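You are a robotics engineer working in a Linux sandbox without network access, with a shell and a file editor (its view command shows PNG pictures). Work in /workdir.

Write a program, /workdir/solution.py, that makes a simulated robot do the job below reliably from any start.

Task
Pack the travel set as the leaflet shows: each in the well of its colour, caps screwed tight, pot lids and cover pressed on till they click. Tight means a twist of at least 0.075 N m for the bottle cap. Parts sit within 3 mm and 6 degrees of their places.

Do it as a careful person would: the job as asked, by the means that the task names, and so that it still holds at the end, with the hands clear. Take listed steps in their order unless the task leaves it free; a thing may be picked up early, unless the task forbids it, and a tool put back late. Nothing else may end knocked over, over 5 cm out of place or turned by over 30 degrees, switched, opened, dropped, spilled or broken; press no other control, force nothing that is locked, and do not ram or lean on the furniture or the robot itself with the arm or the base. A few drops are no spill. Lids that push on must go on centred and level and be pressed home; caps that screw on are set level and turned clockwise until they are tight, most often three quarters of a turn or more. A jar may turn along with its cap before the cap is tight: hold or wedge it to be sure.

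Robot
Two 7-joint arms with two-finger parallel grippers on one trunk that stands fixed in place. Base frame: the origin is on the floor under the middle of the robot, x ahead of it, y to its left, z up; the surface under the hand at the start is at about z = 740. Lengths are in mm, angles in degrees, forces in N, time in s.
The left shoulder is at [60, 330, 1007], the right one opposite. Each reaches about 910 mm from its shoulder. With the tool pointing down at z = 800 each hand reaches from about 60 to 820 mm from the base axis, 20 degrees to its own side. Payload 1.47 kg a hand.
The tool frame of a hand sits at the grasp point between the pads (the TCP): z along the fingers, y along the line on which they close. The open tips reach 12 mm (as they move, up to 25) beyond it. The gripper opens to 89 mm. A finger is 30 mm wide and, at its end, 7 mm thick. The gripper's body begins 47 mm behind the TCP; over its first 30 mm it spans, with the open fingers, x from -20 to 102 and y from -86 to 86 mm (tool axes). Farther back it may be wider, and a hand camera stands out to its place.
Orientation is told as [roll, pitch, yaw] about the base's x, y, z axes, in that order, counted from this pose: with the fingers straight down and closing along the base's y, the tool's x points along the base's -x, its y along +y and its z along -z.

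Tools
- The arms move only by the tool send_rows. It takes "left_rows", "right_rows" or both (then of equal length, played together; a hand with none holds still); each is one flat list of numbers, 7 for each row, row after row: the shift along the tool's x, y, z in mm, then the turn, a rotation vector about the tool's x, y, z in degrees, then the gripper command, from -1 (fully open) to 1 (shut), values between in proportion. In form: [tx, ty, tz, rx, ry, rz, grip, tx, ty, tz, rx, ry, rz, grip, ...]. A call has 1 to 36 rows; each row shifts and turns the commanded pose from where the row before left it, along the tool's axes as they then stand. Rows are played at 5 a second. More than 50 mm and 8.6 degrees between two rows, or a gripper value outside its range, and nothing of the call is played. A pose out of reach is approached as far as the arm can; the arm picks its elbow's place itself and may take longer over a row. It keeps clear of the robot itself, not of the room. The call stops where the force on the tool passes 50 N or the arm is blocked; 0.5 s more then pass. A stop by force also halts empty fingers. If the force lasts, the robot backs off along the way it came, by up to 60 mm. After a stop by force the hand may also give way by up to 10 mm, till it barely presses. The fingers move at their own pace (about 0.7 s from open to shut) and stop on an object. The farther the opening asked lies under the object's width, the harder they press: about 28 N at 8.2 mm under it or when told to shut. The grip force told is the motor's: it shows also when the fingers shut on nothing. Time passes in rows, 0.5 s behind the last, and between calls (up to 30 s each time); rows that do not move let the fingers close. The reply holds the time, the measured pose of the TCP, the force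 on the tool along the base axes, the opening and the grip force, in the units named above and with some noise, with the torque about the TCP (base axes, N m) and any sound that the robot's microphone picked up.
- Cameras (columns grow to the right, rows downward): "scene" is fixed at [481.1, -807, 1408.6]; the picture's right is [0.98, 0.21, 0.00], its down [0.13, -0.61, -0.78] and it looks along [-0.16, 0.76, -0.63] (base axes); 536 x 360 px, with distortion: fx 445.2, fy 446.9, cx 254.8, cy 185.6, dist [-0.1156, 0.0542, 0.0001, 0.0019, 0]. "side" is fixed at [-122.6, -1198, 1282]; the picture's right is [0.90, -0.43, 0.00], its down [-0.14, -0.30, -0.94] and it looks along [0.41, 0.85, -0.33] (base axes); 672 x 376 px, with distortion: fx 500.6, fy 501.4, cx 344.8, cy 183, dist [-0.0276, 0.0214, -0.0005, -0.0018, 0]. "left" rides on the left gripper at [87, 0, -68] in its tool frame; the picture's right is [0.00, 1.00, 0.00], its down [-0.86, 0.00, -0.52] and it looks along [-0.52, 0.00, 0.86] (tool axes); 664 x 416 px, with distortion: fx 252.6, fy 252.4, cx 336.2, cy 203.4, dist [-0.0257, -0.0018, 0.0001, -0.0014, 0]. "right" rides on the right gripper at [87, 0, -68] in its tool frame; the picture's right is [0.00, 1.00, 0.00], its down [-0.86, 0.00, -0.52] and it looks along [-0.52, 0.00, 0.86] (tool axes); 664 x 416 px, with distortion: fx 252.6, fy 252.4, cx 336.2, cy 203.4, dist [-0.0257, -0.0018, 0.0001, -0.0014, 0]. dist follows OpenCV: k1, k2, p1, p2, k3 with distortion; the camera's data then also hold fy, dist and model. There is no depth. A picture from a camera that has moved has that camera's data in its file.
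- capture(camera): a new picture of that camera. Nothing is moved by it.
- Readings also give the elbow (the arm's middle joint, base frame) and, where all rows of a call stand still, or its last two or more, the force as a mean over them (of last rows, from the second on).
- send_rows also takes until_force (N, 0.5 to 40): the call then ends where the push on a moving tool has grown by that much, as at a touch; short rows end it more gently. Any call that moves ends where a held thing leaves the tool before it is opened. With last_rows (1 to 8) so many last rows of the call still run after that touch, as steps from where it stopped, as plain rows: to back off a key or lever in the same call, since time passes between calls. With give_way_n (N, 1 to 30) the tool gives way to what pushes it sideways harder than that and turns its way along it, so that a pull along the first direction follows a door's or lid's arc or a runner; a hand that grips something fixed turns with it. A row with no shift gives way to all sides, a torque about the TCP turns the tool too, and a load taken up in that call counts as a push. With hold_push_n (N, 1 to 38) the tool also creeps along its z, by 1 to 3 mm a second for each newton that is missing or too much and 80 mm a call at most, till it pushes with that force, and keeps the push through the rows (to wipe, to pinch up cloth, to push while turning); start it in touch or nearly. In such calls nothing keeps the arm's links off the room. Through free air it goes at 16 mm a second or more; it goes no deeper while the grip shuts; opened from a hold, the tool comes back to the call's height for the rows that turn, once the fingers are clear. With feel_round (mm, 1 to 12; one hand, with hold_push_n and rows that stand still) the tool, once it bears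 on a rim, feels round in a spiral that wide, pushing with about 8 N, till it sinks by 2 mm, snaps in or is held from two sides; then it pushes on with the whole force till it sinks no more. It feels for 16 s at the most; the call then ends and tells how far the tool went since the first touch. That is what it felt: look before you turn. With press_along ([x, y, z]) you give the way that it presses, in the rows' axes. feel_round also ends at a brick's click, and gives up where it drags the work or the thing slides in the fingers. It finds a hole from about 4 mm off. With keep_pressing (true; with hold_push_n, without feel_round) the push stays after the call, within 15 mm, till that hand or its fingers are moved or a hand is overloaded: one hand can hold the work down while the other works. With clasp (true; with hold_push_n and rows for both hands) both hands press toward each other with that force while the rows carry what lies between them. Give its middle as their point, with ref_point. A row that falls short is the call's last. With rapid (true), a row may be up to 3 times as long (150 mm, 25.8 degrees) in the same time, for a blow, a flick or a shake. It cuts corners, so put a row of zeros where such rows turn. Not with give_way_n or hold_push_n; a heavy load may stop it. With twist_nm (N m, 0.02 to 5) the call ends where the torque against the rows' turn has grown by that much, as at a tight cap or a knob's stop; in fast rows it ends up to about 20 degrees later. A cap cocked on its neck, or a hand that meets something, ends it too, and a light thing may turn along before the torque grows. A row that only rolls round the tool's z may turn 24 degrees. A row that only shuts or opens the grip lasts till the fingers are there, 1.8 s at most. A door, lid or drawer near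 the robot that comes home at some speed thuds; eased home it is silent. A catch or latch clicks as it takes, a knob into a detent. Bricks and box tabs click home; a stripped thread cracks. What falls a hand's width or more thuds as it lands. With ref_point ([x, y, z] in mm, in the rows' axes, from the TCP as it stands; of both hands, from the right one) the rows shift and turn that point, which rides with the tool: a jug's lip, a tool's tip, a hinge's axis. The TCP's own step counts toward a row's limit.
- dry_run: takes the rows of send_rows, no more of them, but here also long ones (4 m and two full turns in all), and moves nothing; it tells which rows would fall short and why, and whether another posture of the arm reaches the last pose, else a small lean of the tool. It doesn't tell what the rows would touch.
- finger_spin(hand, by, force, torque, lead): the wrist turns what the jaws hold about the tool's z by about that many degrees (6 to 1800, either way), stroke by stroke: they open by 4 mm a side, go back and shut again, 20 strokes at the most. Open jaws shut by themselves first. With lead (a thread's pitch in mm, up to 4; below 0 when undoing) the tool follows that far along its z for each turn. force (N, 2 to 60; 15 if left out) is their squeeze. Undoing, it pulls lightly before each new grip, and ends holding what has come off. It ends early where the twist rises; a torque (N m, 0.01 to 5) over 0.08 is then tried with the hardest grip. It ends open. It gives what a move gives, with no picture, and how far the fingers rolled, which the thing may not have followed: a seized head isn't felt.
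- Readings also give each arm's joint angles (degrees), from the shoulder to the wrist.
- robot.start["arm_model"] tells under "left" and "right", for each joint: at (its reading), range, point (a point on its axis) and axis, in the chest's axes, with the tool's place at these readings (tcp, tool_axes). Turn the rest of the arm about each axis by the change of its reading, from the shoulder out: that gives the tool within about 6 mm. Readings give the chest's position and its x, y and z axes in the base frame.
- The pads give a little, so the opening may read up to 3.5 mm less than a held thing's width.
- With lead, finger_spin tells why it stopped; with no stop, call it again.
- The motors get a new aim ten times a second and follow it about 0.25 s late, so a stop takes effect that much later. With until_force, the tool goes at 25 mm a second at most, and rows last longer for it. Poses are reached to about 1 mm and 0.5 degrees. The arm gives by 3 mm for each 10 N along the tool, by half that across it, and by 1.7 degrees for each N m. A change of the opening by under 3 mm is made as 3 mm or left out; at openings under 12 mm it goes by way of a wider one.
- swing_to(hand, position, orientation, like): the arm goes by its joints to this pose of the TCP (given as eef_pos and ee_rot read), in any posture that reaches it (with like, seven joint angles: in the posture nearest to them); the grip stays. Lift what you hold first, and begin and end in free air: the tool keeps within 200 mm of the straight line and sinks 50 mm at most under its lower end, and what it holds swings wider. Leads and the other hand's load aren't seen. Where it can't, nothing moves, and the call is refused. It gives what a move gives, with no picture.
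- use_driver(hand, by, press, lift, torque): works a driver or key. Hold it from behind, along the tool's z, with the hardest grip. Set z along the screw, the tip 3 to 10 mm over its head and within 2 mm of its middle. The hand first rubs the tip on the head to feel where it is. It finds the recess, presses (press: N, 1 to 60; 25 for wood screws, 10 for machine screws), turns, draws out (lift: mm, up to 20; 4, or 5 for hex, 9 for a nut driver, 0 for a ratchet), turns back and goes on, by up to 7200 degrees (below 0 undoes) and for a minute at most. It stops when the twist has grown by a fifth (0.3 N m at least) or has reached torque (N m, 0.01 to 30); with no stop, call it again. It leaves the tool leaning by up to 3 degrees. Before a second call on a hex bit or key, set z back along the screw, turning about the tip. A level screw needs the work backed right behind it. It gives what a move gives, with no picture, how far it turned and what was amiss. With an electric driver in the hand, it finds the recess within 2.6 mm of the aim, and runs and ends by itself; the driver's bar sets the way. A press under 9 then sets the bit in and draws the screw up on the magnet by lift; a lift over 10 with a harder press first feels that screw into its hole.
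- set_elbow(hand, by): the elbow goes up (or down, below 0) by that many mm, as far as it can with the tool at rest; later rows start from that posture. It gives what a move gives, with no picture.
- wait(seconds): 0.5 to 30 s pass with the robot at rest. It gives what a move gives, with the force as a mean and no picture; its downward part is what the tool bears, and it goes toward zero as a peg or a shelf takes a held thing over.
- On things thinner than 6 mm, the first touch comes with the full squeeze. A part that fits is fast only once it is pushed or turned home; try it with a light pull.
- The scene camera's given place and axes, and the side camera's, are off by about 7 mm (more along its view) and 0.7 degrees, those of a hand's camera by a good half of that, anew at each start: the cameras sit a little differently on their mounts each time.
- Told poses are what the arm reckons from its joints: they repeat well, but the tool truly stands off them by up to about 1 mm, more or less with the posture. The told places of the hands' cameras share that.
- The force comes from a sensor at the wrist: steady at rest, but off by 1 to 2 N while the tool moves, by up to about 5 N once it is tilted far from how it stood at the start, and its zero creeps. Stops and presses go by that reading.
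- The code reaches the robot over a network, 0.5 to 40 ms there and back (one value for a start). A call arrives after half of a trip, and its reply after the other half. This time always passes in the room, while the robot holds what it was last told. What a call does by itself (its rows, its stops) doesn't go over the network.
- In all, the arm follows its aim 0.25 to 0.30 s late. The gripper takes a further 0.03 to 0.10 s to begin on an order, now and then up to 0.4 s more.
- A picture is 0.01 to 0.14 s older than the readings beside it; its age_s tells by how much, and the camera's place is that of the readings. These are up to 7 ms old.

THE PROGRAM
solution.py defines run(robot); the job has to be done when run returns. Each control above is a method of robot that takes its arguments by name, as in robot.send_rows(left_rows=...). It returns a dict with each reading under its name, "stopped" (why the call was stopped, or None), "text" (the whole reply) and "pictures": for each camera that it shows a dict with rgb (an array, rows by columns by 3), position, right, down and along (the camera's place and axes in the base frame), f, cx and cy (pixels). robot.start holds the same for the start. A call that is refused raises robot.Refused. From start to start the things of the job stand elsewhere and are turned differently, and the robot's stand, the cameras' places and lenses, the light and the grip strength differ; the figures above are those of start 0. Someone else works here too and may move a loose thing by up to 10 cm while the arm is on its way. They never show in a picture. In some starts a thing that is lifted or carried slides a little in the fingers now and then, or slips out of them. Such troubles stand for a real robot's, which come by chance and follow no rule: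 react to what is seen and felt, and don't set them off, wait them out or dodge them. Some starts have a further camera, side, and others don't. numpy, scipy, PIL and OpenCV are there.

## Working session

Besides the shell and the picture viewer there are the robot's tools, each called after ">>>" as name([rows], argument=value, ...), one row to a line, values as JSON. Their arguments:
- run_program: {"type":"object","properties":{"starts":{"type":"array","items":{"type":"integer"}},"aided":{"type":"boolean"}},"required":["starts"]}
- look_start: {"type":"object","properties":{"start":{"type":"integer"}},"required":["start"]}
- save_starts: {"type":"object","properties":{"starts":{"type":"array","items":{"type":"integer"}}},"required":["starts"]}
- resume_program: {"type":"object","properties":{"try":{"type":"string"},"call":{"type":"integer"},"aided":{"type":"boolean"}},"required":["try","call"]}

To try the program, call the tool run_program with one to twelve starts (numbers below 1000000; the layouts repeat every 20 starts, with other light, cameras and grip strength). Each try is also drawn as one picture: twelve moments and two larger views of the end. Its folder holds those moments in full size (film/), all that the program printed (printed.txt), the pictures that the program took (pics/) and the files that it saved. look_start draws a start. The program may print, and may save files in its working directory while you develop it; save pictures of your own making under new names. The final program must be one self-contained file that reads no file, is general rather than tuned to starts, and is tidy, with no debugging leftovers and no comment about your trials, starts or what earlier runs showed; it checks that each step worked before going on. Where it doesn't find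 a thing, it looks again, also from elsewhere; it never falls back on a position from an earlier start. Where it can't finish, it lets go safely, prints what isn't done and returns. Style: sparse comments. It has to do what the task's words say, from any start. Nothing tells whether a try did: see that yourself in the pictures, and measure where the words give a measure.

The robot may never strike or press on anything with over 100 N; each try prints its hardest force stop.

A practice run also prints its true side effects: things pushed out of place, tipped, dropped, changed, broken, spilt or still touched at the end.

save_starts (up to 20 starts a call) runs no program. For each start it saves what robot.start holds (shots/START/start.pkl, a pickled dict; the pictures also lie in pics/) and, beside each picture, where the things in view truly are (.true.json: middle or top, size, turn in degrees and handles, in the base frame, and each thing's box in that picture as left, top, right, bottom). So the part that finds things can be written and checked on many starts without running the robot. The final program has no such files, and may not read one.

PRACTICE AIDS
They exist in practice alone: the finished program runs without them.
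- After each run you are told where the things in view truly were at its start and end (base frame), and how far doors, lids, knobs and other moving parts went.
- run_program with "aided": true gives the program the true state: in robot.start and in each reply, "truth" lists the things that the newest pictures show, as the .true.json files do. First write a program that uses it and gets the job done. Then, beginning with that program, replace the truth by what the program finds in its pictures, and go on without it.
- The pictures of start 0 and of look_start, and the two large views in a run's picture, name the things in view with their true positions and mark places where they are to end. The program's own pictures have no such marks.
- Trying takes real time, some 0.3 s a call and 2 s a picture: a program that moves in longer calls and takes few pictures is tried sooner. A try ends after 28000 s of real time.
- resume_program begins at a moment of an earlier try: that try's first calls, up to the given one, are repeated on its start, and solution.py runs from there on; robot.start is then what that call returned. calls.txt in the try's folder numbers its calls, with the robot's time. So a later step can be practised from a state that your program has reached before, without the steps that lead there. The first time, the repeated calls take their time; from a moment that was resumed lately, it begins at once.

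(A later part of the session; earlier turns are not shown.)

>>> run_program(starts=[3,8,11], aided=true)

```text
start 3: the program ran to its end; ended at 503 s after 339 calls; force stops 0; side effects: none; picture: runs/025_start3/film.png
truly, at the start (base frame, mm): travel case middle [455.0, -41.0, 758.0], turned -95.0 degrees; travel bottle middle [370.0, -93.0, 780.0], turned -95.0 degrees; cream pot middle [374.0, 213.0, 757.0], turned 3.0 degrees; travel bottle middle [383.0, -228.0, 774.0], turned 43.0 degrees; cream pot middle [379.0, -156.0, 763.0], turned -95.0 degrees; travel bottle middle [372.0, -6.0, 780.0], turned 9.0 degrees; bottle cap middle [425.0, 209.0, 748.0], turned 1.0 degrees; pot lid middle [498.0, 158.0, 746.0], turned -160.0 degrees; bottle cap middle [289.0, -103.0, 754.0], turned -152.0 degrees; pot lid middle [297.0, 111.0, 751.0], turned 92.0 degrees; bottle cap middle [281.0, -206.0, 748.0], turned -64.0 degrees; case cover middle [542.0, -49.0, 786.0], turned -95.0 degrees; black work board middle [430.0, -38.0, 743.0], turned -95.0 degrees; yellow t-shirt middle [382.0, -502.0, 763.0], its own corners (two of the hem, then the upper outer ends) [[293.0, -522.0, 742.0], [363.0, -581.0, 755.0], [437.0, -590.0, 751.0], [347.0, -401.0, 741.0]], the middle of its top edge [489.0, -535.0, 754.0], 24% lying open; travel leaflet middle [760.0, -69.0, 873.0], turned -107.0 degrees
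truly, at the end (base frame, mm): travel case middle [455.0, -40.0, 758.0], turned -95.0 degrees; travel bottle middle [463.0, 46.0, 786.0], turned -95.0 degrees; cream pot middle [374.0, 213.0, 757.0], turned 3.0 degrees; travel bottle middle [421.0, -235.0, 759.0], turned 47.0 degrees; cream pot middle [379.0, -156.0, 763.0], turned -95.0 degrees; travel bottle middle [372.0, -6.0, 780.0], turned 9.0 degrees; bottle cap middle [425.0, 209.0, 748.0], turned 1.0 degrees; pot lid middle [498.0, 158.0, 746.0], turned -160.0 degrees; bottle cap middle [289.0, -103.0, 754.0], turned -152.0 degrees; pot lid middle [297.0, 111.0, 751.0], turned 92.0 degrees; bottle cap middle [281.0, -206.0, 748.0], turned -64.0 degrees; case cover middle [542.0, -49.0, 786.0], turned -95.0 degrees; yellow t-shirt middle [382.0, -502.0, 763.0], its own corners (two of the hem, then the upper outer ends) [[293.0, -522.0, 742.0], [363.0, -581.0, 755.0], [437.0, -590.0, 751.0], [347.0, -401.0, 741.0]], the middle of its top edge [489.0, -535.0, 754.0], 24% lying open; folded white t-shirt middle [618.0, -514.0, 770.0], turned -89.0 degrees; folded teal t-shirt middle [624.0, -508.0, 750.0], turned -91.0 degrees
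TEST DROP pink bottle
TEST DROP blue bottle
the blue bottle wasn't found
the blue bottle wasn't found
the blue bottle wasn't found
the blue bottle wasn't found
the blue bottle wasn't found
the blue bottle wasn't found
Not done: gave up on the blue bottle

start 8: the program ran to its end; ended at 343 s after 246 calls; force stops 0; side effects: none; picture: runs/025_start8/film.png
truly, at the start (base frame, mm): travel case middle [453.0, -65.0, 758.0], turned -90.0 degrees; travel bottle middle [496.0, -286.0, 774.0], turned 93.0 degrees; cream pot middle [355.0, 12.0, 763.0], turned -76.0 degrees; travel bottle middle [341.0, -112.0, 780.0], turned 81.0 degrees; cream pot middle [343.0, -202.0, 763.0], turned 111.0 degrees; travel bottle middle [400.0, -279.0, 774.0], turned 34.0 degrees; bottle cap middle [289.0, -283.0, 748.0], turned -179.0 degrees; pot lid middle [313.0, 146.0, 746.0], turned -21.0 degrees; bottle cap middle [294.0, -187.0, 754.0], turned 93.0 degrees; pot lid middle [302.0, -16.0, 752.0], turned 87.0 degrees; bottle cap middle [444.0, 142.0, 748.0], turned -112.0 degrees; case cover middle [562.0, -33.0, 775.0], turned 91.0 degrees; black work board middle [428.0, -65.0, 743.0], turned -90.0 degrees; yellow t-shirt middle [382.0, -552.0, 763.0], its own corners (two of the hem, then the upper outer ends) [[293.0, -572.0, 742.0], [363.0, -631.0, 755.0], [438.0, -640.0, 751.0], [347.0, -451.0, 741.0]], the middle of its top edge [489.0, -585.0, 754.0], 24% lying open; folded white t-shirt middle [618.0, -564.0, 770.0], turned -89.0 degrees; folded teal t-shirt middle [624.0, -558.0, 750.0], turned -91.0 degrees
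truly, at the end (base frame, mm): travel case middle [453.0, -65.0, 758.0], turned -90.0 degrees; travel bottle middle [454.0, 21.0, 786.0], turned 90.0 degrees; cream pot middle [355.0, 12.0, 763.0], turned -76.0 degrees; travel bottle middle [453.0, -64.0, 786.0], turned 90.0 degrees; cream pot middle [343.0, -202.0, 763.0], turned 111.0 degrees; travel bottle middle [357.0, -75.0, 780.0], turned 90.0 degrees; bottle cap middle [289.0, -283.0, 748.0], turned -179.0 degrees; pot lid middle [313.0, 146.0, 746.0], turned -21.0 degrees; bottle cap middle [294.0, -187.0, 754.0], turned 93.0 degrees; pot lid middle [302.0, -16.0, 752.0], turned 87.0 degrees; bottle cap middle [444.0, 142.0, 748.0], turned -112.0 degrees; case cover middle [562.0, -33.0, 775.0], turned 91.0 degrees; yellow t-shirt middle [382.0, -552.0, 763.0], its own corners (two of the hem, then the upper outer ends) [[293.0, -572.0, 742.0], [363.0, -631.0, 755.0], [438.0, -640.0, 751.0], [347.0, -451.0, 741.0]], the middle of its top edge [489.0, -585.0, 754.0], 24% lying open; folded white t-shirt middle [618.0, -564.0, 770.0], turned -89.0 degrees; folded teal t-shirt middle [624.0, -558.0, 750.0], turned -91.0 degrees
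TEST DROP pink bottle
TEST DROP blue bottle
TEST DROP green bottle
Not done: row 5 steps farther than a row can; nothing moved

start 11: the program ran to its end; ended at 184 s after 125 calls; force stops 0; side effects: none; picture: runs/025_start11/film.png
truly, at the start (base frame, mm): travel case middle [403.0, -121.0, 758.0], turned -89.0 degrees; travel bottle middle [415.0, -342.0, 774.0], turned -42.0 degrees; cream pot middle [264.0, 90.0, 757.0], turned 128.0 degrees; travel bottle middle [332.0, -143.0, 780.0], turned -96.0 degrees; cream pot middle [300.0, -335.0, 757.0], turned 95.0 degrees; travel bottle middle [428.0, -269.0, 780.0], turned -106.0 degrees; bottle cap middle [241.0, -6.0, 754.0], turned -14.0 degrees; pot lid middle [406.0, 109.0, 746.0], turned -1.0 degrees; bottle cap middle [258.0, -212.0, 754.0], turned 32.0 degrees; pot lid middle [403.0, 32.0, 751.0], turned -83.0 degrees; bottle cap middle [322.0, -3.0, 754.0], turned -107.0 degrees; case cover middle [490.0, -120.0, 786.0], turned -89.0 degrees; travel leaflet middle [669.0, -35.0, 873.0], turned -87.0 degrees; black work board middle [378.0, -121.0, 743.0], turned -89.0 degrees
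truly, at the end (base frame, mm): travel case middle [403.0, -121.0, 758.0], turned -89.0 degrees; travel bottle middle [259.0, -92.0, 765.0], turned 1.0 degrees; cream pot middle [264.0, 90.0, 757.0], turned 128.0 degrees; travel bottle middle [332.0, -143.0, 780.0], turned -96.0 degrees; cream pot middle [300.0, -335.0, 757.0], turned 95.0 degrees; travel bottle middle [428.0, -269.0, 780.0], turned -106.0 degrees; bottle cap middle [241.0, -6.0, 754.0], turned -14.0 degrees; pot lid middle [406.0, 109.0, 746.0], turned -1.0 degrees; bottle cap middle [258.0, -212.0, 754.0], turned 32.0 degrees; pot lid middle [403.0, 32.0, 751.0], turned -83.0 degrees; bottle cap middle [322.0, -3.0, 754.0], turned -107.0 degrees; case cover middle [490.0, -120.0, 786.0], turned -89.0 degrees; yellow t-shirt middle [332.0, -602.0, 763.0], its own corners (two of the hem, then the upper outer ends) [[243.0, -622.0, 742.0], [313.0, -681.0, 755.0], [388.0, -690.0, 751.0], [297.0, -501.0, 741.0]], the middle of its top edge [439.0, -635.0, 754.0], 24% lying open; folded white t-shirt middle [568.0, -614.0, 770.0], turned -89.0 degrees; folded teal t-shirt middle [575.0, -608.0, 750.0], turned -91.0 degrees
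TEST DROP pink bottle
Not done: row 5 steps farther than a row can; nothing moved
```

```bash
cd /workdir && ls && wc -l src/*.py && cat src/a_geo.py && cat build.py dev.py t12.py
```

```text
bak
base.py
build.py
cal0.npy
dev.py
dev_survey.py
fallback_v1.py
geo.py
lg.sh
lib.py
lk.py
load.py
mont.py
off.py
pics
prep.py
res.py
runs
shots
solution.py
src
start0
t1.py
t10.py
t11.py
t12.py
t2.py
t3.py
t4.py
t5.py
t6.py
t7.py
t8.py
t9.py
truth.py
v1.py
v10.py
v11.py
v2.py
v3.py
v4.py
v5.py
v6.py
v7.py
v8.py
v9.py
  100 src/a_geo.py
  667 src/b_vision.py
  212 src/c_arm.py
  664 src/d_job.py
 1643 total
"""Packs the travel set: bottles, caps, pots, lids and cover, seen through the hand cameras."""
from dataclasses import dataclass
from functools import cached_property

import cv2
import numpy as np
from numpy.linalg import inv, norm
from scipy.spatial import ConvexHull, cKDTree
from scipy.spatial.transform import Rotation

UP = np.array([0.0, 0.0, 1.0])
TABLE = 740.0
FLOOR = TABLE + 6.0
WIDEST = 88.8


# ---- geometry

def pose(place=(0, 0, 0), turn=(0, 0, 0)):
    T = np.eye(4)
    T[:3, :3] = cv2.Rodrigues(np.radians(np.asarray(turn, float)))[0]
    T[:3, 3] = place
    return T


def apply(T, points):
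    return np.asarray(points, float) @ T[:3, :3].T + T[:3, 3]


def turn_of(T):
    return Rotation.from_matrix(T[:3, :3]).as_rotvec(degrees=True)


def unit(v):
    return v / (norm(v, axis=-1, keepdims=True) + 1e-12)


def wrap(angle, period=360):
    return (angle + period / 2) % period - period / 2


def between(a, b):
    return np.degrees(np.arctan2(norm(np.cross(a, b)), np.dot(a, b)))


def swing(a, b):
    """The shortest turn that takes direction a to b."""
    return pose(turn=unit(np.cross(a, b)) * between(a, b))


def standing(place, yaw=0.0, up=UP):
    return pose(place) @ swing(UP, up) @ pose(turn=(0, 0, yaw))


def yaw_of(T):
    level = swing(T[:3, 2], UP) @ T
    return np.degrees(np.arctan2(level[1, 0], level[0, 0]))


def leaning(T):
    return between(T[:3, 2], UP)


def frame_of(place, y, z):
    T = pose(place)
    T[:3, :3] = np.stack([np.cross(y, z), y, z], 1)
    return T


def shifted(T, by):
    return pose(by) @ T


def raised(T, z):
    return shifted(T, (0, 0, z - T[2, 3]))


FLIP = np.diag([-1.0, 1.0, -1.0, 1.0])


def tool(place, yaw=0.0, up=UP):
    """A tool pose whose fingers point against up."""
    return standing(place, yaw, up) @ FLIP


def tip_length(opening):
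    """How far the finger tips reach beyond the TCP; the fingers swing on 55 mm links."""
    return np.sqrt(55 ** 2 - (opening / 2 - 8.9) ** 2) - 30.0


def solve(residuals, sigmas, scale, rounds=3, x=None):
    """Robust Gauss-Newton fit with a prior of zero on each unknown."""
    sigmas = np.asarray(sigmas, float)
    x = np.zeros(len(sigmas)) if x is None else x
    for i in range(rounds):
        r = residuals(x)
        J = np.stack([(residuals(x + e) - r) / 1e-3 for e in np.eye(len(x)) * 1e-3], 1)
        w = (1 + (r / scale) ** 2) ** (-2.0 if i else -1.0)
        x = x - np.linalg.solve(J.T @ (J * w[:, None]) + np.diag(sigmas ** -2), J.T @ (w * r) + x / sigmas ** 2)
    return x, residuals(x)
import glob,sys
src=''.join(open(f).read() for f in sorted(glob.glob('src/[a-y]_*.py')))
open('lib.py','w').write(src)
if len(sys.argv)>1:
    open('solution.py','w').write(src+''.join('\n\n'+open(f).read() for f in sys.argv[1:] if f!='final'))
np.set_printoptions(suppress=True)
import sys as _sys, time as _time
_L=open('log.txt','w'); _N=[0,0.0]
def _log(*a): print(f"[{_N[0]} {_N[1]:.0f}s]",*a,file=_L,flush=True)
def _d(sh,T): return f"{sh.middle(T).round(1)} y{yaw_of(T):.1f} t{leaning(T):.1f}"
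_fit=fit
def fit(shape,colour,views,T,*a,**k):
    f=_fit(shape,colour,views,T,*a,**k); who=_sys._getframe(1).f_code.co_name
    if who in ('<listcomp>','<genexpr>'): who=_sys._getframe(2).f_code.co_name
    if who not in ('find_part','settle','find_cover','in_fingers','fallen','find_loose'):
        ax=k.get('axes'); d=shape.middle(f.T)-shape.middle(T); r=turn_of(f.T@inv(T))
        if ax is not None: d=d@ax[:3,:3]; r=r@ax[:3,:3]
        _log('   fit',who,colour or '',shape.name,len(views),_d(shape,f.T),'d',d.round(1),r.round(1),f"s{f.score:.2f} n{f.count}")
    return f
def _wrap(cls,name,post):
    o=getattr(cls,name)
    def w(self,*a,**k):
        r=o(self,*a,**k); post(self,r,*a); return r
    setattr(cls,name,w)
_wrap(Arm,'feel',lambda s,r,*a:_log('   feel',_sys._getframe(2).f_code.co_name,s.side,s.at[:3,3].round(1),f"left {r:.1f}",'off',apply(inv(a[0]),s.at[:3,3])[:2].round(1),s.force))
_wrap(Arm,'take',lambda s,r,*a:_log('   take',s.part,s.side,f"w{s.width} yaw {yaw_of(s.at@FLIP):.0f} pitch {np.degrees(np.arcsin(s.at[2,0])):.0f} j7 {s.wrist}",s.part.shape.middle(s.in_hand).round(1)))
_inf=Job.in_fingers
def _i2(arm,view):
    r=_inf(arm,view); (lambda:None)(); _c=lambda:0
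    if _sys._getframe(1).f_code.co_name=='check_hold':
        b=arm.seen_in_hand; c=np.vstack(arm.part.shape.pieces); _log('   HOLD',arm.part,f"slid {norm(apply(r.T,c)-apply(b.T,c),axis=1).max():.1f} s{b.score:.2f}>{r.score:.2f}")
    return r
Job.in_fingers=staticmethod(_i2)
def _near(p):
    tr=[t for t in _TR.get('now') or [] if t['name'].endswith(p.shape.name)]
    if p.T is None or not tr: return ''
    t=min(tr,key=lambda t:norm(p.shape.middle(p.T)-t['centre'])); return f"true {t['centre']} t{t['tilt']}"
_wrap(Job,'search',lambda s,r,p,*a:_log('   found',p,'stage',p.stage,None if p.T is None else _d(p.shape,p.T),_near(p)))
_ti=Trouble.__init__
def _t(self,*a): _log('TROUBLE',*a); _ti(self,*a)
Trouble.__init__=_t
_pack=Job.pack
def _p(self,part): _log('PACK',part); return _pack(self,part)
Job.pack=_p
import pickle as _pk
_look=Arm.look; _JOB=[]; _ji=Job.__init__
def _j(self,r): _JOB.append(self); _ji(self,r)
Job.__init__=_j
_LK=open('looks.pkl','wb')
def _lk(self):
    v=_look(self); J=_JOB[0]
    _pk.dump(dict(call=_N[0],side=self.side,told=v.told,hand=self.at,width=self.width,mount=self.camera.mount,white=self.camera.white,case=J.case,board=J.board,
      parts=[(p.shape.name,p.colour,p.well,p.T,p.stage) for p in J.parts+[J.cover]],held=str(self.part),in_hand=self.in_hand,truth=_TR.get('now'),who=_sys._getframe(1).f_code.co_name),_LK); _LK.flush()
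    return v
Arm.look=_lk
_TR={'last':{}}
def _truth(o,n):
    tr=o.get('truth')
    if not tr or not _JOB: return
    tr=tr['things'] if isinstance(tr,dict) else tr
    _TR['now']=tr
    for a in _JOB[0].arms:
        if a.part and n=='capture' and a.side in o['pictures']:
            c=a.part.shape.middle(a.at@a.in_hand); ts=[t for t in tr if t['name'].endswith(a.part.shape.name)]
            if ts:
                t=min(ts,key=lambda t:norm(c-t['centre'])); _log('   TRUE held',a.part,'off',((t['centre']-c)@a.at[:3,:3]).round(1),'tilt',t['tilt'],'est',round(leaning(a.at@a.in_hand)))
    if n=='capture':
        for t in tr:
            if 'centre' not in t or t['name'].split()[-1] not in ('cap','lid','pot','bottle','cover','case'): continue
            seen=_TR['last'].setdefault(t['name'],[])
            if _N[0]>50 and t['centre'][2]<800 and all(norm(np.subtract(t['centre'],c))>6 for c in seen) and not any(a.part and norm(a.part.shape.middle(a.at@a.in_hand)-t['centre'])<8 for a in _JOB[0].arms) and (abs(apply(inv(_JOB[0].case),t['centre'])[1])>8 or 'case' in t['name']):
                _log('   TRUE new',t['name'],t['centre'],'tilt',t['tilt'])
            seen.append(t['centre'])
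class _Proxy:
    def __init__(s,r): s.r=r; s.start=r.start; s.Refused=r.Refused; s.f=open('calls_full.txt','w')
    def __getattr__(s,n):
        def call(**k):
            o=getattr(s.r,n)(**k); _N[0]+=1; _N[1]=o.get('clock',_N[1])
            side='left' if 'left_rows' in k or k.get('camera')=='left' else 'right'
            fr=_sys._getframe(1); names=[]
            while fr and len(names)<4: names.append(fr.f_code.co_name); fr=fr.f_back
            heard=[l for l in o['text'].splitlines() if l.startswith('heard')]
            if n=='dry_run':
                line=o['text'][:200]
                if 'short' in line: _log('   dry',side,names[2],line[line.find('('):])
            elif n=='capture': line=''
            else: line=f"{o[side+'_eef_pos']} {o[side+'_ee_rot']} F{o[side+'_contact_force']} M{o[side+'_moment']} w{o[side+'_grip_width']} f{o[side+'_finger_force']} j{o[side+'_joint angles']} {o['stopped'] or ''} {heard or ''}"
            print(_N[0],n,side,'<'.join(names[1:]),line,file=s.f,flush=True)
            _truth(o,n)
            if heard: _log('   ',heard,names[1:])
            if o['stopped'] and 'until_force' not in k: _log('   stop',names[1:],o['stopped'][:150],o[side+'_moment'])
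            return o
        return call
_run=run
def run(robot):
    _run(_Proxy(robot)); _log('END')
# drops every part once, at a random moment of its first carry
_rng=np.random.default_rng(5); _dropped=set(); _see=Job.see_case
def _see2(self,arm,hand_of):
    if arm.part and arm.part not in _dropped and arm.part.shape is not COVER:
        if not _dropped: _rng.integers(0,9,int(self.board[0,3]+self.board[1,3])%50)
        _dropped.add(arm.part); self.other(arm).park()
        rows=arm.rows(arm.path(arm.route(hand_of())))
        k=int(_rng.integers(2,max(len(rows)//2+1,3)))
        for r in rows[k:]: r[6]=1-2*(arm.width+8)/WIDEST
        part,arm.part=arm.part,None; arm.send(rows[:k+2]); arm.grip(0); part.T=None
        raise Trouble(f"TEST DROP {part}")
    return _see(self,arm,hand_of)
Job.see_case=_see2
```

```bash
cd /workdir && cat src/b_vision.py
```

```text
# ---- shapes, each with its origin in the middle of its underside

def ring(radius, z, n=48):
    a = np.arange(n) * 2 * np.pi / n
    return np.c_[radius * np.cos(a), radius * np.sin(a), np.full(n, float(z))]


def drum(radius, low, high, edge=0.8):
    return np.vstack([ring(radius - edge, low), ring(radius, low + edge),
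                      ring(radius, high - edge), ring(radius - edge, high)])


def box(xs, ys, zs):
    return np.array([[x, y, z] for x in xs for y in ys for z in zs], float)


def rounded_box(half_x, half_y, height, r):
    layers = []
    for a in np.radians([0, 30, 60, 90]):
        for z in (r - r * np.sin(a), height - r + r * np.sin(a)):
            points = ring(r * np.cos(a) + 0.01, z, 20)
            points[:, :2] += np.sign(points[:, :2].round(6)) * [half_x - r, half_y - r]
            layers.append(points)
    return np.vstack(layers)


@dataclass(eq=False)
class Shape:
    name: str
    pieces: list
    height: float
    width: float
    foil: float = 0.0

    @cached_property
    def skin(self):
        skins = list(self.pieces)
        for piece in self.pieces:
            grid = box(*[np.linspace(a, b, int((b - a) / 4) + 2) for a, b in zip(piece.min(0), piece.max(0))])
            planes = ConvexHull(piece).equations
            depth = (grid @ planes[:, :3].T + planes[:, 3]).max(1)
            skins.append(grid[(depth < 0.1) & (depth > -2)])
        return np.vstack(skins)

    def middle(self, T):
        return apply(T, (0, 0, self.height / 2))

    def lowest(self, T):
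        return apply(T, np.vstack(self.pieces))[:, 2].min()


BOTTLE = Shape("bottle", [rounded_box(15, 19, 56, 4), drum(8.75, 55, 68, 0.3)], 68, 38, 7.75)
POT = Shape("pot", [drum(18, 0, 27, 1.2), drum(15.5, 26, 35, 0.5)], 35, 36, 14.25)
CAP = Shape("cap", [drum(12.5, 0, 17)], 17, 25)
LID = Shape("lid", [drum(18, 0, 12)], 12, 36)
COVER = Shape("cover", [box((-115, 115), (-29, 29), (0, 81))], 81, 58)
CASE = Shape("case", [box((-115, 115), (-29, 29), (0, 24))], 24, 58)
BOARD = Shape("board", [box((-150, 150), (-145, 145), (0, 6))], 6, 290)
WELL_PITCH = 42.8
WELL_FLOOR = 6.0
HUES = {"pink": 10, "yellow": 78, "green": 165, "blue": -115, "purple": -60}


def stacked(base, top, height):
    pieces = base.pieces + [piece + (0, 0, height) for piece in top.pieces]
    return Shape(base.name, pieces, height + top.height, base.width)


def case_edges():
    """Points on the edges of the case's white top, with their normals away from the white."""
    def rectangle(a, b):
        along, across = np.arange(2.5 - a, a - 2.4, 3), np.arange(2.5 - b, b - 2.4, 3)
        rows = [[t, s * b, 0, s] for s in (-1, 1) for t in along] + [[s * a, t, s, 0] for s in (-1, 1) for t in across]
        return np.array(rows, float)

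    edges = [rectangle(111.9, 25.9)]
    for i in range(-2, 3):
        circle = ring(1, 0, 36)[:, :2]
        well = np.c_[circle * 18.55, circle] if i % 2 else rectangle(15.6, 19.65)
        edges.append(well * [1, 1, -1, -1] + [i * WELL_PITCH, 0, 0, 0])
    edges = np.vstack(edges)
    return np.c_[edges[:, :2], np.full(len(edges), 24.0)], np.c_[edges[:, 2:], np.zeros(len(edges))]


CASE_POINTS, CASE_NORMALS = case_edges()


def hand_pieces(opening):
    """Convex pieces that enclose the fingers and their links, in the tool frame."""
    half, tip = opening / 2, tip_length(opening)
    pieces = []
    for s in (-1, 1):
        pieces.append(np.vstack([box((-15, 15), (s * half, s * (half + 7)), (tip,)),
                                 box((-15, 15), (s * half, s * (half + 13)), (tip - 9, tip - 45))]))
        pieces.append(np.vstack([box((-18, 18), (s * half, s * (half + 22)), (tip - 38,)),
                                 box((-18, 18), (s * 8, s * (half + 45)), (tip - 72,))]))
    return pieces


# ---- pictures

class Camera:
    def __init__(self):
        self.mount = np.eye(4)
        self.white = np.ones(3, np.float32)


def sample(image, uv):
    uv = np.asarray(uv, np.float32)
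    if not uv.size:
        return np.zeros(uv.shape[:-1] + image.shape[2:], image.dtype)
    grid = uv.reshape(len(uv), -1, 2)
    values = cv2.remap(image, grid, None, cv2.INTER_LINEAR, borderMode=cv2.BORDER_CONSTANT)
    return values.reshape(uv.shape[:-1] + image.shape[2:])


def chroma(rgb):
    r, g, b = np.moveaxis(rgb, -1, 0)
    return (r - g) / 2 ** 0.5, (r + g - 2 * b) / 6 ** 0.5


class View:
    def __init__(self, picture, camera, hand, opening):
        self.camera, self.raw = camera, np.asarray(picture["rgb"])
        self.told = pose(picture["position"])
        axes = np.stack([picture["right"], picture["down"], picture["along"]], 1)
        self.told[:3, :3] = Rotation.from_matrix(axes).as_matrix()
        self.focal = np.array([picture["f"], picture.get("fy", picture["f"])])
        self.centre = np.array([picture["cx"], picture["cy"]])
        self.dist = picture.get("dist", np.zeros(5))
        self.hand, self.cache = hand, {}
        self.free = np.zeros(self.raw.shape[:2], np.uint8)
        self.free[3:-32, 3:-3] = 1
        for piece in hand_pieces(opening):
            self.paint(self.free, apply(hand, piece), 0, 5)

    @property
    def eye(self):
        return (self.told @ self.camera.mount)[:3, 3]

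    def project(self, points, mount=None):
        T = self.told @ (self.camera.mount if mount is None else mount)
        q = (points - T[:3, 3]) @ T[:3, :3]
        depth = np.maximum(q[..., 2], 1)
        x, y = q[..., 0] / depth, q[..., 1] / depth
        k1, k2, p1, p2, k3 = self.dist
        r = np.minimum(x * x + y * y, 4)
        gain = 1 + r * (k1 + r * (k2 + r * k3))
        return np.stack([x * gain + 2 * p1 * x * y + p2 * (r + 2 * x * x),
                         y * gain + p1 * (r + 2 * y * y) + 2 * p2 * x * y], -1) * self.focal + self.centre

    def pixels_per_mm(self, point):
        return self.focal[0] / max((point - self.eye) @ self.told[:3, 2], 30)

    def paint(self, image, points, value, margin):
        hull = cv2.convexHull(np.clip(self.project(points), -5000, 5000).round().astype(np.int32))
        cv2.fillConvexPoly(image, hull, value)
        cv2.polylines(image, [hull], True, value, margin)

    def clear_of(self, things, point=None):
        """Where the picture is hidden neither by the hand nor by those things that stand before a point."""
        free = self.free.copy()
        for shape, T in things:
            if point is None or norm(T[:2, 3] - self.eye[:2]) < norm(point[:2] - self.eye[:2]) or T[2, 3] > point[2]:
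                for piece in shape.pieces:
                    self.paint(free, apply(T, piece), 0, 6)
        return free

    def layer(self, name):
        key = (name, *self.camera.white)
        if key not in self.cache:
            self.cache[key] = self.make_layer(name).astype(np.float32)
        return self.cache[key]

    def make_layer(self, name):
        rgb = self.raw / self.camera.white
        if name == "white":
            return rgb.min(2)
        if name == "light":
            return rgb.mean(2) + 8
        if name == "dark":
            return -np.minimum(self.layer("light"), 100)
        if name == "tint":
            return np.clip(rgb[..., 1] - rgb[..., 0] - 0.02 * self.layer("light"), -2, 12)
        if name == "glass":
            return 4 * self.layer("tint") + np.minimum(self.layer("light"), 75)
        a, b = chroma(rgb)
        if name == "vivid":
            return np.hypot(a, b) / self.layer("light")
        c, s = np.cos(np.radians(HUES[name])), np.sin(np.radians(HUES[name]))
        return np.maximum(a * c + b * s - abs(b * c - a * s), 0)

    def share(self, colour):
        return np.clip((self.layer(colour) / self.layer("light") - 0.12) / 0.1, 0, 1)

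    def outline(self, points, spacing=2.5):
        """Points along the outline of a convex piece, and the outward normals in the picture."""
        uv = self.project(points)
        order = cv2.convexHull(uv.astype(np.float32), returnPoints=False)[:, 0]
        order = np.r_[order, order[0]]
        run = np.r_[0, np.cumsum(norm(np.diff(uv[order], axis=0), axis=1))]
        stations = np.linspace(0, run[-1], int(np.clip(run[-1] / spacing, 16, 220)), endpoint=False)

        def at(s):
            return np.stack([np.interp(s % (run[-1] + 1e-9), run, points[order, i]) for i in range(3)], 1)

        tangent = unit(self.project(at(stations + 1)) - self.project(at(stations - 1)))
        return at(stations), np.c_[tangent[:, 1], -tangent[:, 0]], uv[order]

    def falling_edges(self, layer, uv, normals, reach, width=1):
        """How far along each normal the layer falls most steeply, and by how much."""
        steps = np.arange(-reach - 1, reach + 1.01, 0.5)
        line = uv[:, None] + normals[:, None] * steps[None, :, None]
        side = np.c_[-normals[:, 1], normals[:, 0]][:, None]
        profile = np.mean([sample(self.layer(layer), line + side * k) for k in range(-width, width + 1)], 0)
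        if width > 1:
            profile = cv2.GaussianBlur(profile, (int(reach) | 1, 1), 0)
        fall = profile[:, :-2] - profile[:, 2:]
        near = fall * (1 - 0.4 * (steps[1:-1] / reach) ** 2)
        k, i = np.clip(np.argmax(near, 1), 1, fall.shape[1] - 2), np.arange(len(uv))
        a, b, c = fall[i, k - 1], fall[i, k], fall[i, k + 1]
        return steps[k + 1] + 0.5 * np.clip((a - c) / np.minimum(2 * (a - 2 * b + c), -1e-6), -1, 1), b


@dataclass
class Edges:
    """Edges found in one view for points of a shape, out of all the points that should have shown."""
    view: View
    points: np.ndarray
    normals: np.ndarray
    found: np.ndarray
    expected: int

    def errors(self, T, mount=None):
        return np.sum(self.view.project(apply(T, self.points), mount) * self.normals, 1) - self.found


def gather(view, T, world, normals, layer, reach, free, least, width=1, keep=None):
    uv = view.project(world)
    shown = sample(free, uv) > 0
    if keep is not None:
        shown &= keep(uv, normals)
    world, uv, normals = world[shown], uv[shown], normals[shown]
    offset, fall = view.falling_edges(layer, uv, normals, reach, width) if len(uv) else (np.zeros(0), np.zeros(0))
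    good = (fall > least) & (abs(offset) < reach)
    good &= sample(free, uv + normals * offset[:, None]) > 0
    return Edges(view, apply(inv(T), world[good]), normals[good],
                 (np.sum(uv * normals, 1) + offset)[good], len(uv))


def top_edges(view, T, reach, free):
    world = apply(T, CASE_POINTS)
    uv = view.project(world)
    tangent = unit(view.project(world + np.cross(CASE_NORMALS, UP) @ T[:3, :3].T * 0.1) - uv)
    normals = np.c_[-tangent[:, 1], tangent[:, 0]]
    normals *= np.sign(np.sum((view.project(world + CASE_NORMALS @ T[:3, :3].T * 0.1) - uv) * normals, 1))[:, None]
    return [gather(view, T, world, normals, "white", reach, free, 8)]


def part_edges(view, shape, colour, T, reach, free, sunk=0):
    outlines = [view.outline(apply(T, piece)) for piece in shape.pieces]
    share = view.share(colour)

    def not_behind_another(uv, normals):
        inside = uv - normals * 2
        return (sample(view.layer("vivid"), inside) < 0.25) | (sample(share, inside) > 0.3)

    sets = []
    for i, (world, normals, _) in enumerate(outlines):
        keep = np.ones(len(world), bool)
        for _, _, hull in outlines[:i] + outlines[i + 1:]:
            hull = hull.astype(np.float32)
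            keep &= [cv2.pointPolygonTest(hull, tuple(p), True) < -1.5 for p in view.project(world)]
        heights = apply(inv(T), world)[:, 2]
        keep &= (heights > sunk - 1) & (heights < shape.height + (-2 if shape.foil else 1))
        sets.append(gather(view, T, world[keep], normals[keep], colour, reach, free, 2.0, keep=not_behind_another))
    lid = apply(T, (0, 0, shape.height))
    if shape.foil and unit(view.eye - lid) @ T[:3, 2] > 0.3:
        world, normals, _ = view.outline(apply(T, ring(shape.foil, shape.height)))
        sets.append(gather(view, T, world, normals, "white", reach, free, 8))
    return sets


def cover_edges(view, T, reach, free):
    world, normals, _ = view.outline(apply(T, COVER.pieces[0]), 4)
    inside = (view.project(world) - view.centre) / view.focal

    def on_plain_ground(uv, normals):
        return sum(sample(view.layer("vivid"), uv + normals * k) > 0.25 for k in (-4, 0, 4)) == 0

    near = norm(inside, axis=1) < 1.6
    return [gather(view, T, world[near], normals[near], "glass" if reach < 7 else "tint", reach, free,
                   1.5 if reach < 7 else 0.2, 5, on_plain_ground)]


def board_edges(view, T, reach, free):
    world, normals, _ = view.outline(apply(T, BOARD.pieces[0]), 4)
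    return [gather(view, T, world, normals, "dark", reach, free, 6)]


@dataclass
class Fit:
    T: np.ndarray
    score: float
    count: int

    @property
    def good(self):
        return self.score > 0.6 and self.count >= 25


def score_of(found):
    return found.score


def fit(shape, colour, views, T, sigmas, reaches=(6, 3, 2), others=(), axes=None, riders=(), sunk=0):
    """Moves a shape till its edges lie on those in the views.

    The sigmas say how far it may shift along and turn about the axes (of the base, if none are given);
    the reaches are those of the search for edges in each round, in mm. Riders are parts that stand in
    the case; sunk is how much of a part is hidden in its well.
    """
    middle = shape.middle(T)
    frame = pose(middle) if axes is None else np.block([[axes[:3, :3], middle[:, None]], [np.zeros(3), 1]])
    local = inv(frame) @ T
    views = [v for v in views if (middle - v.eye) @ v.told[:3, 2] > 40]
    carried = [(s, T @ R) for s, _, R in riders]
    masks = [v.clear_of([*others, *carried], None if shape is CASE else middle) for v in views]
    rider_masks = {v: [v.clear_of([*others, *carried[:i], *carried[i + 1:]], s.middle(R))
                       for i, (s, R) in enumerate(carried)] for v in views}

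    def placed(x):
        return frame @ pose(x[:3], x[3:]) @ local

    x, errors, expected = np.zeros(6), np.zeros(0), 0
    for reach in reaches:
        sets = []
        for view, free in zip(views, masks):
            pixels = float(np.clip(np.round(reach * view.pixels_per_mm(middle)), 2, 24))
            if shape is CASE:
                sets += top_edges(view, placed(x), pixels, free)
                for (rider, hue, R), mask in zip(riders, rider_masks[view]):
                    for edges in part_edges(view, rider, hue, placed(x) @ R, pixels, mask, 22):
                        edges.points = apply(R, edges.points)
                        sets.append(edges)
            elif shape is BOARD:
                sets += board_edges(view, placed(x), pixels, free)
            elif shape is COVER:
                sets += cover_edges(view, placed(x), pixels + 1, free)
            else:
                sets += part_edges(view, shape, colour, placed(x), pixels, free, sunk)
        expected = sum(s.expected for s in sets)
        sets = [s for s in sets if len(s.found)]
        if sum(len(s.found) for s in sets) < 8:
            return Fit(T, 0.0, 0)
        x, errors = solve(lambda y: np.concatenate([s.errors(placed(y)) for s in sets]),
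                          sigmas, max(reach / 2, 1.0), x=x)
    count = int(np.sum(abs(errors) < 1.3))
    return Fit(placed(x), count / expected, count)


def calibrate(camera, views, case):
    """Finds how the camera really sits on its mount, from views of the case. Gives the case's pose."""
    x = np.zeros(12)

    def unpack(y):
        return case @ pose(y[:3], y[3:6]), pose(y[6:9], y[9:])

    for reach in (10, 6, 3, 2):
        T, camera.mount = unpack(x)
        sets = [s for v in views for s in top_edges(v, T, reach, v.free)]
        x, errors = solve(lambda y: np.concatenate([s.errors(*unpack(y)) for s in sets]),
                          [10, 10, 0.1, 0.02, 0.02, 5, 5, 5, 8, 1, 1, 1], reach / 3, 4, x)
    T, camera.mount = unpack(x)
    count = int(np.sum(abs(errors) < 1))
    return Fit(T, count / max(sum(s.expected for s in sets), 1), count)


def balance(camera, views, case):
    """Takes the case's top for white."""
    spots = apply(case, [[x, y, 24] for x in np.arange(-105, 106, 5) for y in (-23, 23)])
    values = []
    for view in views:
        uv = view.project(spots)
        values.append(sample(view.raw, uv)[sample(view.free, uv) > 0])
    values = np.vstack(values).astype(float)
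    values = values[(values.max(1) < 250) & (values.min(1) > 0.7 * np.median(values))]
    if len(values) > 20:
        level = values.mean(1, keepdims=True)
        camera.white = (np.median(values / level, 0) * np.median(level) / 180).astype(np.float32)


def well_colours(views, case):
    colours = []
    for i in range(-2, 3):
        spots = apply(case, box(i * WELL_PITCH + np.arange(-9, 10, 3), np.arange(-9, 10, 3), (WELL_FLOOR,)))
        colours.append(max(HUES, key=lambda c: sum(sample(v.share(c) * v.free, v.project(spots)).sum() for v in views)))
    return colours


# ---- searching the table

GRID_STEP = 3.0
GRID = np.stack(np.meshgrid(np.arange(170, 720, GRID_STEP), np.arange(-520, 460, GRID_STEP), indexing="ij"), -1)


def plan_view(views, image_of, heights):
    """For each spot of the table, the mean of what the views show at those heights over it."""
    total, seen = np.zeros(GRID.shape[:2], np.float32), np.zeros(GRID.shape[:2], np.float32)
    for view in views:
        image = (image_of(view) * view.free).astype(np.float32)
        for z in heights:
            uv = view.project(np.dstack([GRID, np.full(GRID.shape[:2], z)]))
            total += sample(image, uv)
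            seen += sample(view.free.astype(np.float32), uv)
    return total / np.maximum(seen, 0.5), seen / len(heights)


def stamp(paint, yaw, half):
    """A template in the grid's scale; paint gives its value from the coordinates along and across."""
    a = np.arange(-half, half + 1, GRID_STEP)
    x, y = np.meshgrid(a, a, indexing="ij")
    c, s = np.cos(np.radians(yaw)), np.sin(np.radians(yaw))
    return paint(x * c + y * s, y * c - x * s).astype(np.float32)


def best_stamp(image, paint, half=135, yaws=range(-180, 0, 4)):
    best = (-np.inf, None, None)
    for yaw in yaws:
        response = cv2.filter2D(image, -1, stamp(paint, yaw, half), borderType=cv2.BORDER_CONSTANT)
        i = np.unravel_index(np.argmax(response), response.shape)
        if response[i] > best[0]:
            best = (response[i], GRID[i], yaw)
    return best[1:]


def find_case(views, others=()):
    def paint(u, v):
        top = (abs(u) < 112) & (abs(v) < 26)
        wells = top & (abs(wrap(u, WELL_PITCH)) < 16) & (abs(v) < 18)
        around = (abs(u) < 124) & (abs(v) < 38) & ~top
        return (top & ~wells) / np.sum(top & ~wells) - 0.5 * wells / wells.sum() - 0.5 * around / around.sum()

    image, _ = plan_view(views, lambda v: v.layer("white") / np.percentile(v.layer("white"), 90), (FLOOR + 24,))
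    place, yaw = best_stamp(image, paint)
    return fit(CASE, None, views, standing((*place, FLOOR), yaw), [10, 10, 0.05, 0.01, 0.01, 5], (8, 5, 3, 2), others)


def find_board(views):
    def paint(u, v):
        out = np.maximum(abs(u) - 150, abs(v) - 145)
        return np.where(abs(out) < 12, np.sign(out), 0)

    image, _ = plan_view(views, lambda v: np.clip(v.layer("light"), 60, 95) - 78, (FLOOR,))
    place, yaw = best_stamp(image, paint, 240, range(-135, -45, 3))
    return fit(BOARD, None, views, standing((*place, TABLE), yaw), [10, 10, 0.05, 0.01, 0.01, 5], (10, 6, 3))


def lying(shape, place, heading):
    """A shape on its side, its top pointing toward the heading."""
    return (pose(place, (0, 0, heading + 90)) @ pose((0, 0, shape.width / 2), (90, 0, 0))
            @ pose((0, 0, -shape.height / 2)))


def turned_over(shape, T):
    return T @ pose((0, 0, shape.pieces[0][:, 2].max()), (180, 0, 0))


def find_cover(views, others=()):
    def paint(u, v):
        inside = (abs(u) < 115) & (abs(v) < 35)
        around = (abs(u) < 135) & (abs(v) < 65) & ~inside
        return inside / inside.sum() - 0.7 * around / around.sum()

    def glassy(view):
        return np.clip(view.layer("tint") / view.layer("light") * 20, -0.5, 1.5) * (view.layer("vivid") < 0.25)

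    maps = [cv2.resize((glassy(v) - 0.6) * v.free * (v.layer("vivid") < 0.25), None, fx=0.25, fy=0.25,
                       interpolation=cv2.INTER_AREA).astype(np.float32) for v in views]

    def overlap(T):
        total = 0.0
        for view, image in zip(views, maps):
            mask = np.zeros(image.shape, np.uint8)
            corners = np.clip(view.project(apply(T, COVER.pieces[0])), -4000, 4000) * 4 - 6
            cv2.fillConvexPoly(mask, cv2.convexHull(corners.astype(np.int32)), 1, shift=4)
            total += float(np.sum(image * mask)) / view.pixels_per_mm(T[:3, 3]) ** 2
        return total

    def climb(T):
        for size in (16, 8, 4):
            for _ in range(8):
                moves = [np.eye(4)] + [pose(d[:3] * size, (0, 0, d[3] * size / 3))
                                       for d in np.vstack([np.eye(4), -np.eye(4)]) if not d[2]]
                about = pose(COVER.middle(T))
                best = max((about @ move @ inv(about) @ T for move in moves), key=overlap)
                if np.allclose(best, T):
                    break
                T = best
        return T

    place, yaw = best_stamp(plan_view(views, glassy, (FLOOR + 8, FLOOR + 50))[0], paint)
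    guesses = [standing((*place, FLOOR), yaw), lying(COVER, (*place, FLOOR), yaw + 90)]
    fits = [fit(COVER, None, views, climb(T), [15, 15, 0.5, 0.1, 0.1, 8], (12, 8, 5, 3), others) for T in guesses]
    return max(fits, key=score_of)


def end_step(views, T, z):
    """How the tint changes across the long edges of one end of the cover: it drops where that end is open."""
    steps = []
    for view in views:
        within = np.zeros(view.free.shape, np.uint8)
        view.paint(within, apply(T, COVER.pieces[0]), 1, 1)
        within = cv2.erode(within, np.ones((5, 5), np.uint8)) & view.free & (view.layer("vivid") < 0.25)
        view.paint(within, apply(T, box((-115, 115), (-29, 29), (COVER.height - z,))), 0, 3)
        tint = cv2.blur(view.layer("tint"), (3, 3))
        for y in (-29, 29):
            edge, middle = (view.project(apply(T, box(np.arange(-100, 101, 2), (k,), (z,)))) for k in (y, 0))
            across = unit(edge[-1] - edge[0])[::-1] * [1, -1]
            room = (middle - edge) @ across
            for k in (3, 5, 7):
                inside, outside = (edge + np.sign(room)[:, None] * across * s for s in (k, -k))
                shown = (abs(room) > 8) & (sample(within, inside) > 0) & (sample(within, outside) > 0)
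                steps += list(sample(tint, inside[shown]) - sample(tint, outside[shown]))
    return np.median(steps) if len(steps) > 20 else -2.0 * (leaning(T) > 45)


def closed_end_up(views, T):
    """The cover's pose, turned over if its top is the open end."""
    return T if end_step(views, T, COVER.height) >= end_step(views, T, 0) else turned_over(COVER, T)


def part_spots(views, colour, shape, taken, ground=TABLE + 3):
    """The likeliest places of a part, away from the things that are known."""
    heights = ground + np.array([0.3, 0.7]) * (56 if shape is BOTTLE else shape.height)
    mean, seen = plan_view(views, lambda v: v.share(colour), heights)
    n = int(shape.width / GRID_STEP) | 1
    inner = cv2.blur(mean, (n - 2, n - 2))
    score = (inner - cv2.blur(mean, (2 * n + 3, 2 * n + 3))) * (seen >= min(len(views), 2) - 0.2)
    for other, T in taken:
        cells = (apply(T, other.pieces[0])[:, 1::-1] - GRID[0, 0, ::-1]) / GRID_STEP
        footprint = cv2.fillConvexPoly(np.zeros(score.shape, np.uint8), cv2.convexHull(cells.round().astype(np.int32)), 1)
        score[cv2.dilate(footprint, None) > 0] = 0
    spots = []
    while len(spots) < 3 and score.max() > 0.12:
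        i = np.unravel_index(np.argmax(score), score.shape)
        spots.append(GRID[i])
        score[norm(GRID - GRID[i], axis=2) < 25] = 0
    return spots


LEVEL = [8, 8, 0.03, 0.03, 0.03, 30]
FREE = [8, 8, 3, 25, 25, 30]
SEATED = [3, 3, 0.03, 0.03, 0.03, 3]
HOLLOW = 0.18


def past_edge(board, point):
    """How far a point lies outside the board, and the direction that leads out."""
    local = apply(inv(board), point)[:2]
    beyond = abs(local) - BOARD.pieces[0].max(0)[:2]
    side = np.argmax(beyond)
    return beyond[side], board[:3, side] * np.sign(local[side])


def resting(shape, T, board):
    """The ways in which an upright part can rest about there: on the board, on the table, or on the step between."""
    middle, radius, half = shape.middle(T), shape.width / 2 - 1, shape.height / 2
    beyond, out = past_edge(board, middle)
    tilts = np.radians(np.arange(8, 32))
    overhangs = (FLOOR - TABLE) / np.tan(tilts) - radius * np.cos(tilts) + half * np.sin(tilts)
    tilt = np.interp(-beyond, -np.minimum.accumulate(overhangs), tilts)
    ways = {"board": (beyond < 4, FLOOR, UP),
            "step": (0 < beyond < radius + 6, TABLE + radius * np.sin(tilt), UP * np.cos(tilt) + out * np.sin(tilt)),
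            "table": (beyond > radius - 4, TABLE, UP)}
    return {way: standing((*(middle - up * half)[:2], z), yaw_of(T), up)
            for way, (possible, z, up) in ways.items() if possible}


def settle(shape, colour, views, T, board, others=()):
    """Fits an upright part; it is taken to rest on the ground unless the views clearly say otherwise."""
    best = Fit(T, 0.0, 0)
    for way, rest in resting(shape, T, board).items():
        rough = fit(shape, colour, views, rest, LEVEL, (5, 3), others).T
        rest = resting(shape, rough, board).get(way)
        if rest is not None:
            best = max(best, fit(shape, colour, views, rest, LEVEL, (3, 2), others), key=score_of)
    if best.score < 0.8:
        free = fit(shape, colour, views, best.T, FREE, (5, 4, 3, 2), others)
        best = free if free.score > best.score + 0.15 else best
    return best


def coloured(views, colour, points):
    """The share of the points that show the colour, as far as they are in view."""
    shown = [sample(v.share(colour), v.project(points))[sample(v.free, v.project(points)) > 0] for v in views]
    return np.mean(np.concatenate(shown)) if sum(map(len, shown)) > 20 else np.nan


def disc(radius, z):
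    return np.vstack([ring(r, z, 24) for r in np.linspace(radius / 5, radius, 5)])


def unevenness(shape, views, T):
    """How unevenly lit the top face is, in the views that face it: over HOLLOW, it is a cap's or lid's inside."""
    face = apply(T, disc(shape.width / 2 - 2.5, shape.height))
    spreads = []
    for view in views:
        uv = view.project(face)
        if unit(view.eye - face[0]) @ T[:3, 2] > 0.45 and sample(view.free, uv).all():
            low, middle, high = np.percentile(sample(view.layer("light"), uv), (10, 50, 90))
            spreads.append((high - low) / middle)
    return np.median(spreads) if spreads else HOLLOW


def stands(shape, colour, views, T):
    if shape.foil:
        return coloured(views, colour, apply(T, disc(0.7 * shape.foil, shape.height))) < 0.4
    return unevenness(shape, views, T) < HOLLOW


def right_way_round(shape, colour, views, T):
    """Tells the two ends of a part apart: by its neck, or by its hollow."""
    def likeness(guess):
        if shape is BOTTLE:
            return coloured(views, colour, apply(guess, np.vstack([ring(5, 62), ring(5, 66)])))
        return -unevenness(shape, views, guess)

    return T if shape is POT else max((T, turned_over(shape, T)), key=likeness)


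def fallen(shape, colour, views, spot, ground, others=()):
    """Fits a part that may rest on any side."""
    guesses = [lying(shape, (*spot, ground), heading) for heading in range(0, 360 if shape is POT else 180, 30)]
    upright = standing((*spot, ground))
    if shape is BOTTLE:
        guesses = [T @ pose((0, 0, 6)) for T in guesses]
        guesses += [shifted(T @ pose(turn=(0, 0, 90)), (0, 0, -4)) for T in guesses]
        guesses += [upright @ pose(turn=(0, 0, yaw)) for yaw in (45, 90, 135)]
    guesses += [upright] + [shifted(turned_over(POT, upright), (0, 0, 8))] * (shape is POT)
    rough = sorted((fit(shape, colour, views, T, LEVEL, (9, 6, 3), others) for T in guesses), key=score_of)
    rough = [right_way_round(shape, colour, views, found.T) for found in rough[-3:]]
    level = max((fit(shape, colour, views, T, LEVEL, (4, 3, 2), others) for T in rough), key=score_of)
    free = max((fit(shape, colour, views, T, FREE, (7, 5, 3, 2), others) for T in rough), key=score_of)
    found = free if free.score > level.score + 0.15 and shape.lowest(free.T) > TABLE - 2 else level
    found.T = right_way_round(shape, colour, views, found.T)
    return found


def find_part(views, shape, colour, taken, board):
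    best, spots = Fit(np.eye(4), 0.0, 0), part_spots(views, colour, shape, taken)
    for spot in spots:
        guesses = [standing((*spot, TABLE + 3), yaw) for yaw in ((0, 45, 90, 135) if shape is BOTTLE else (0,))]
        rough = max((fit(shape, colour, views, T, [8, 8, 2, 0.3, 0.3, 30], (7, 5, 3)) for T in guesses), key=score_of)
        best = max(best, settle(shape, colour, views, rough.T, board), key=score_of)
        if best.score > 0.75:
            break
    if best.good and stands(shape, colour, views, best.T):
        return best
    best.T = right_way_round(shape, colour, views, best.T)
    best.score *= shape in (CAP, LID)
    for spot in spots:
        ground = FLOOR if past_edge(board, (*spot, FLOOR))[0] < 0 else TABLE
        best = max(best, fallen(shape, colour, views, spot, ground, taken), key=score_of)
    return best
```

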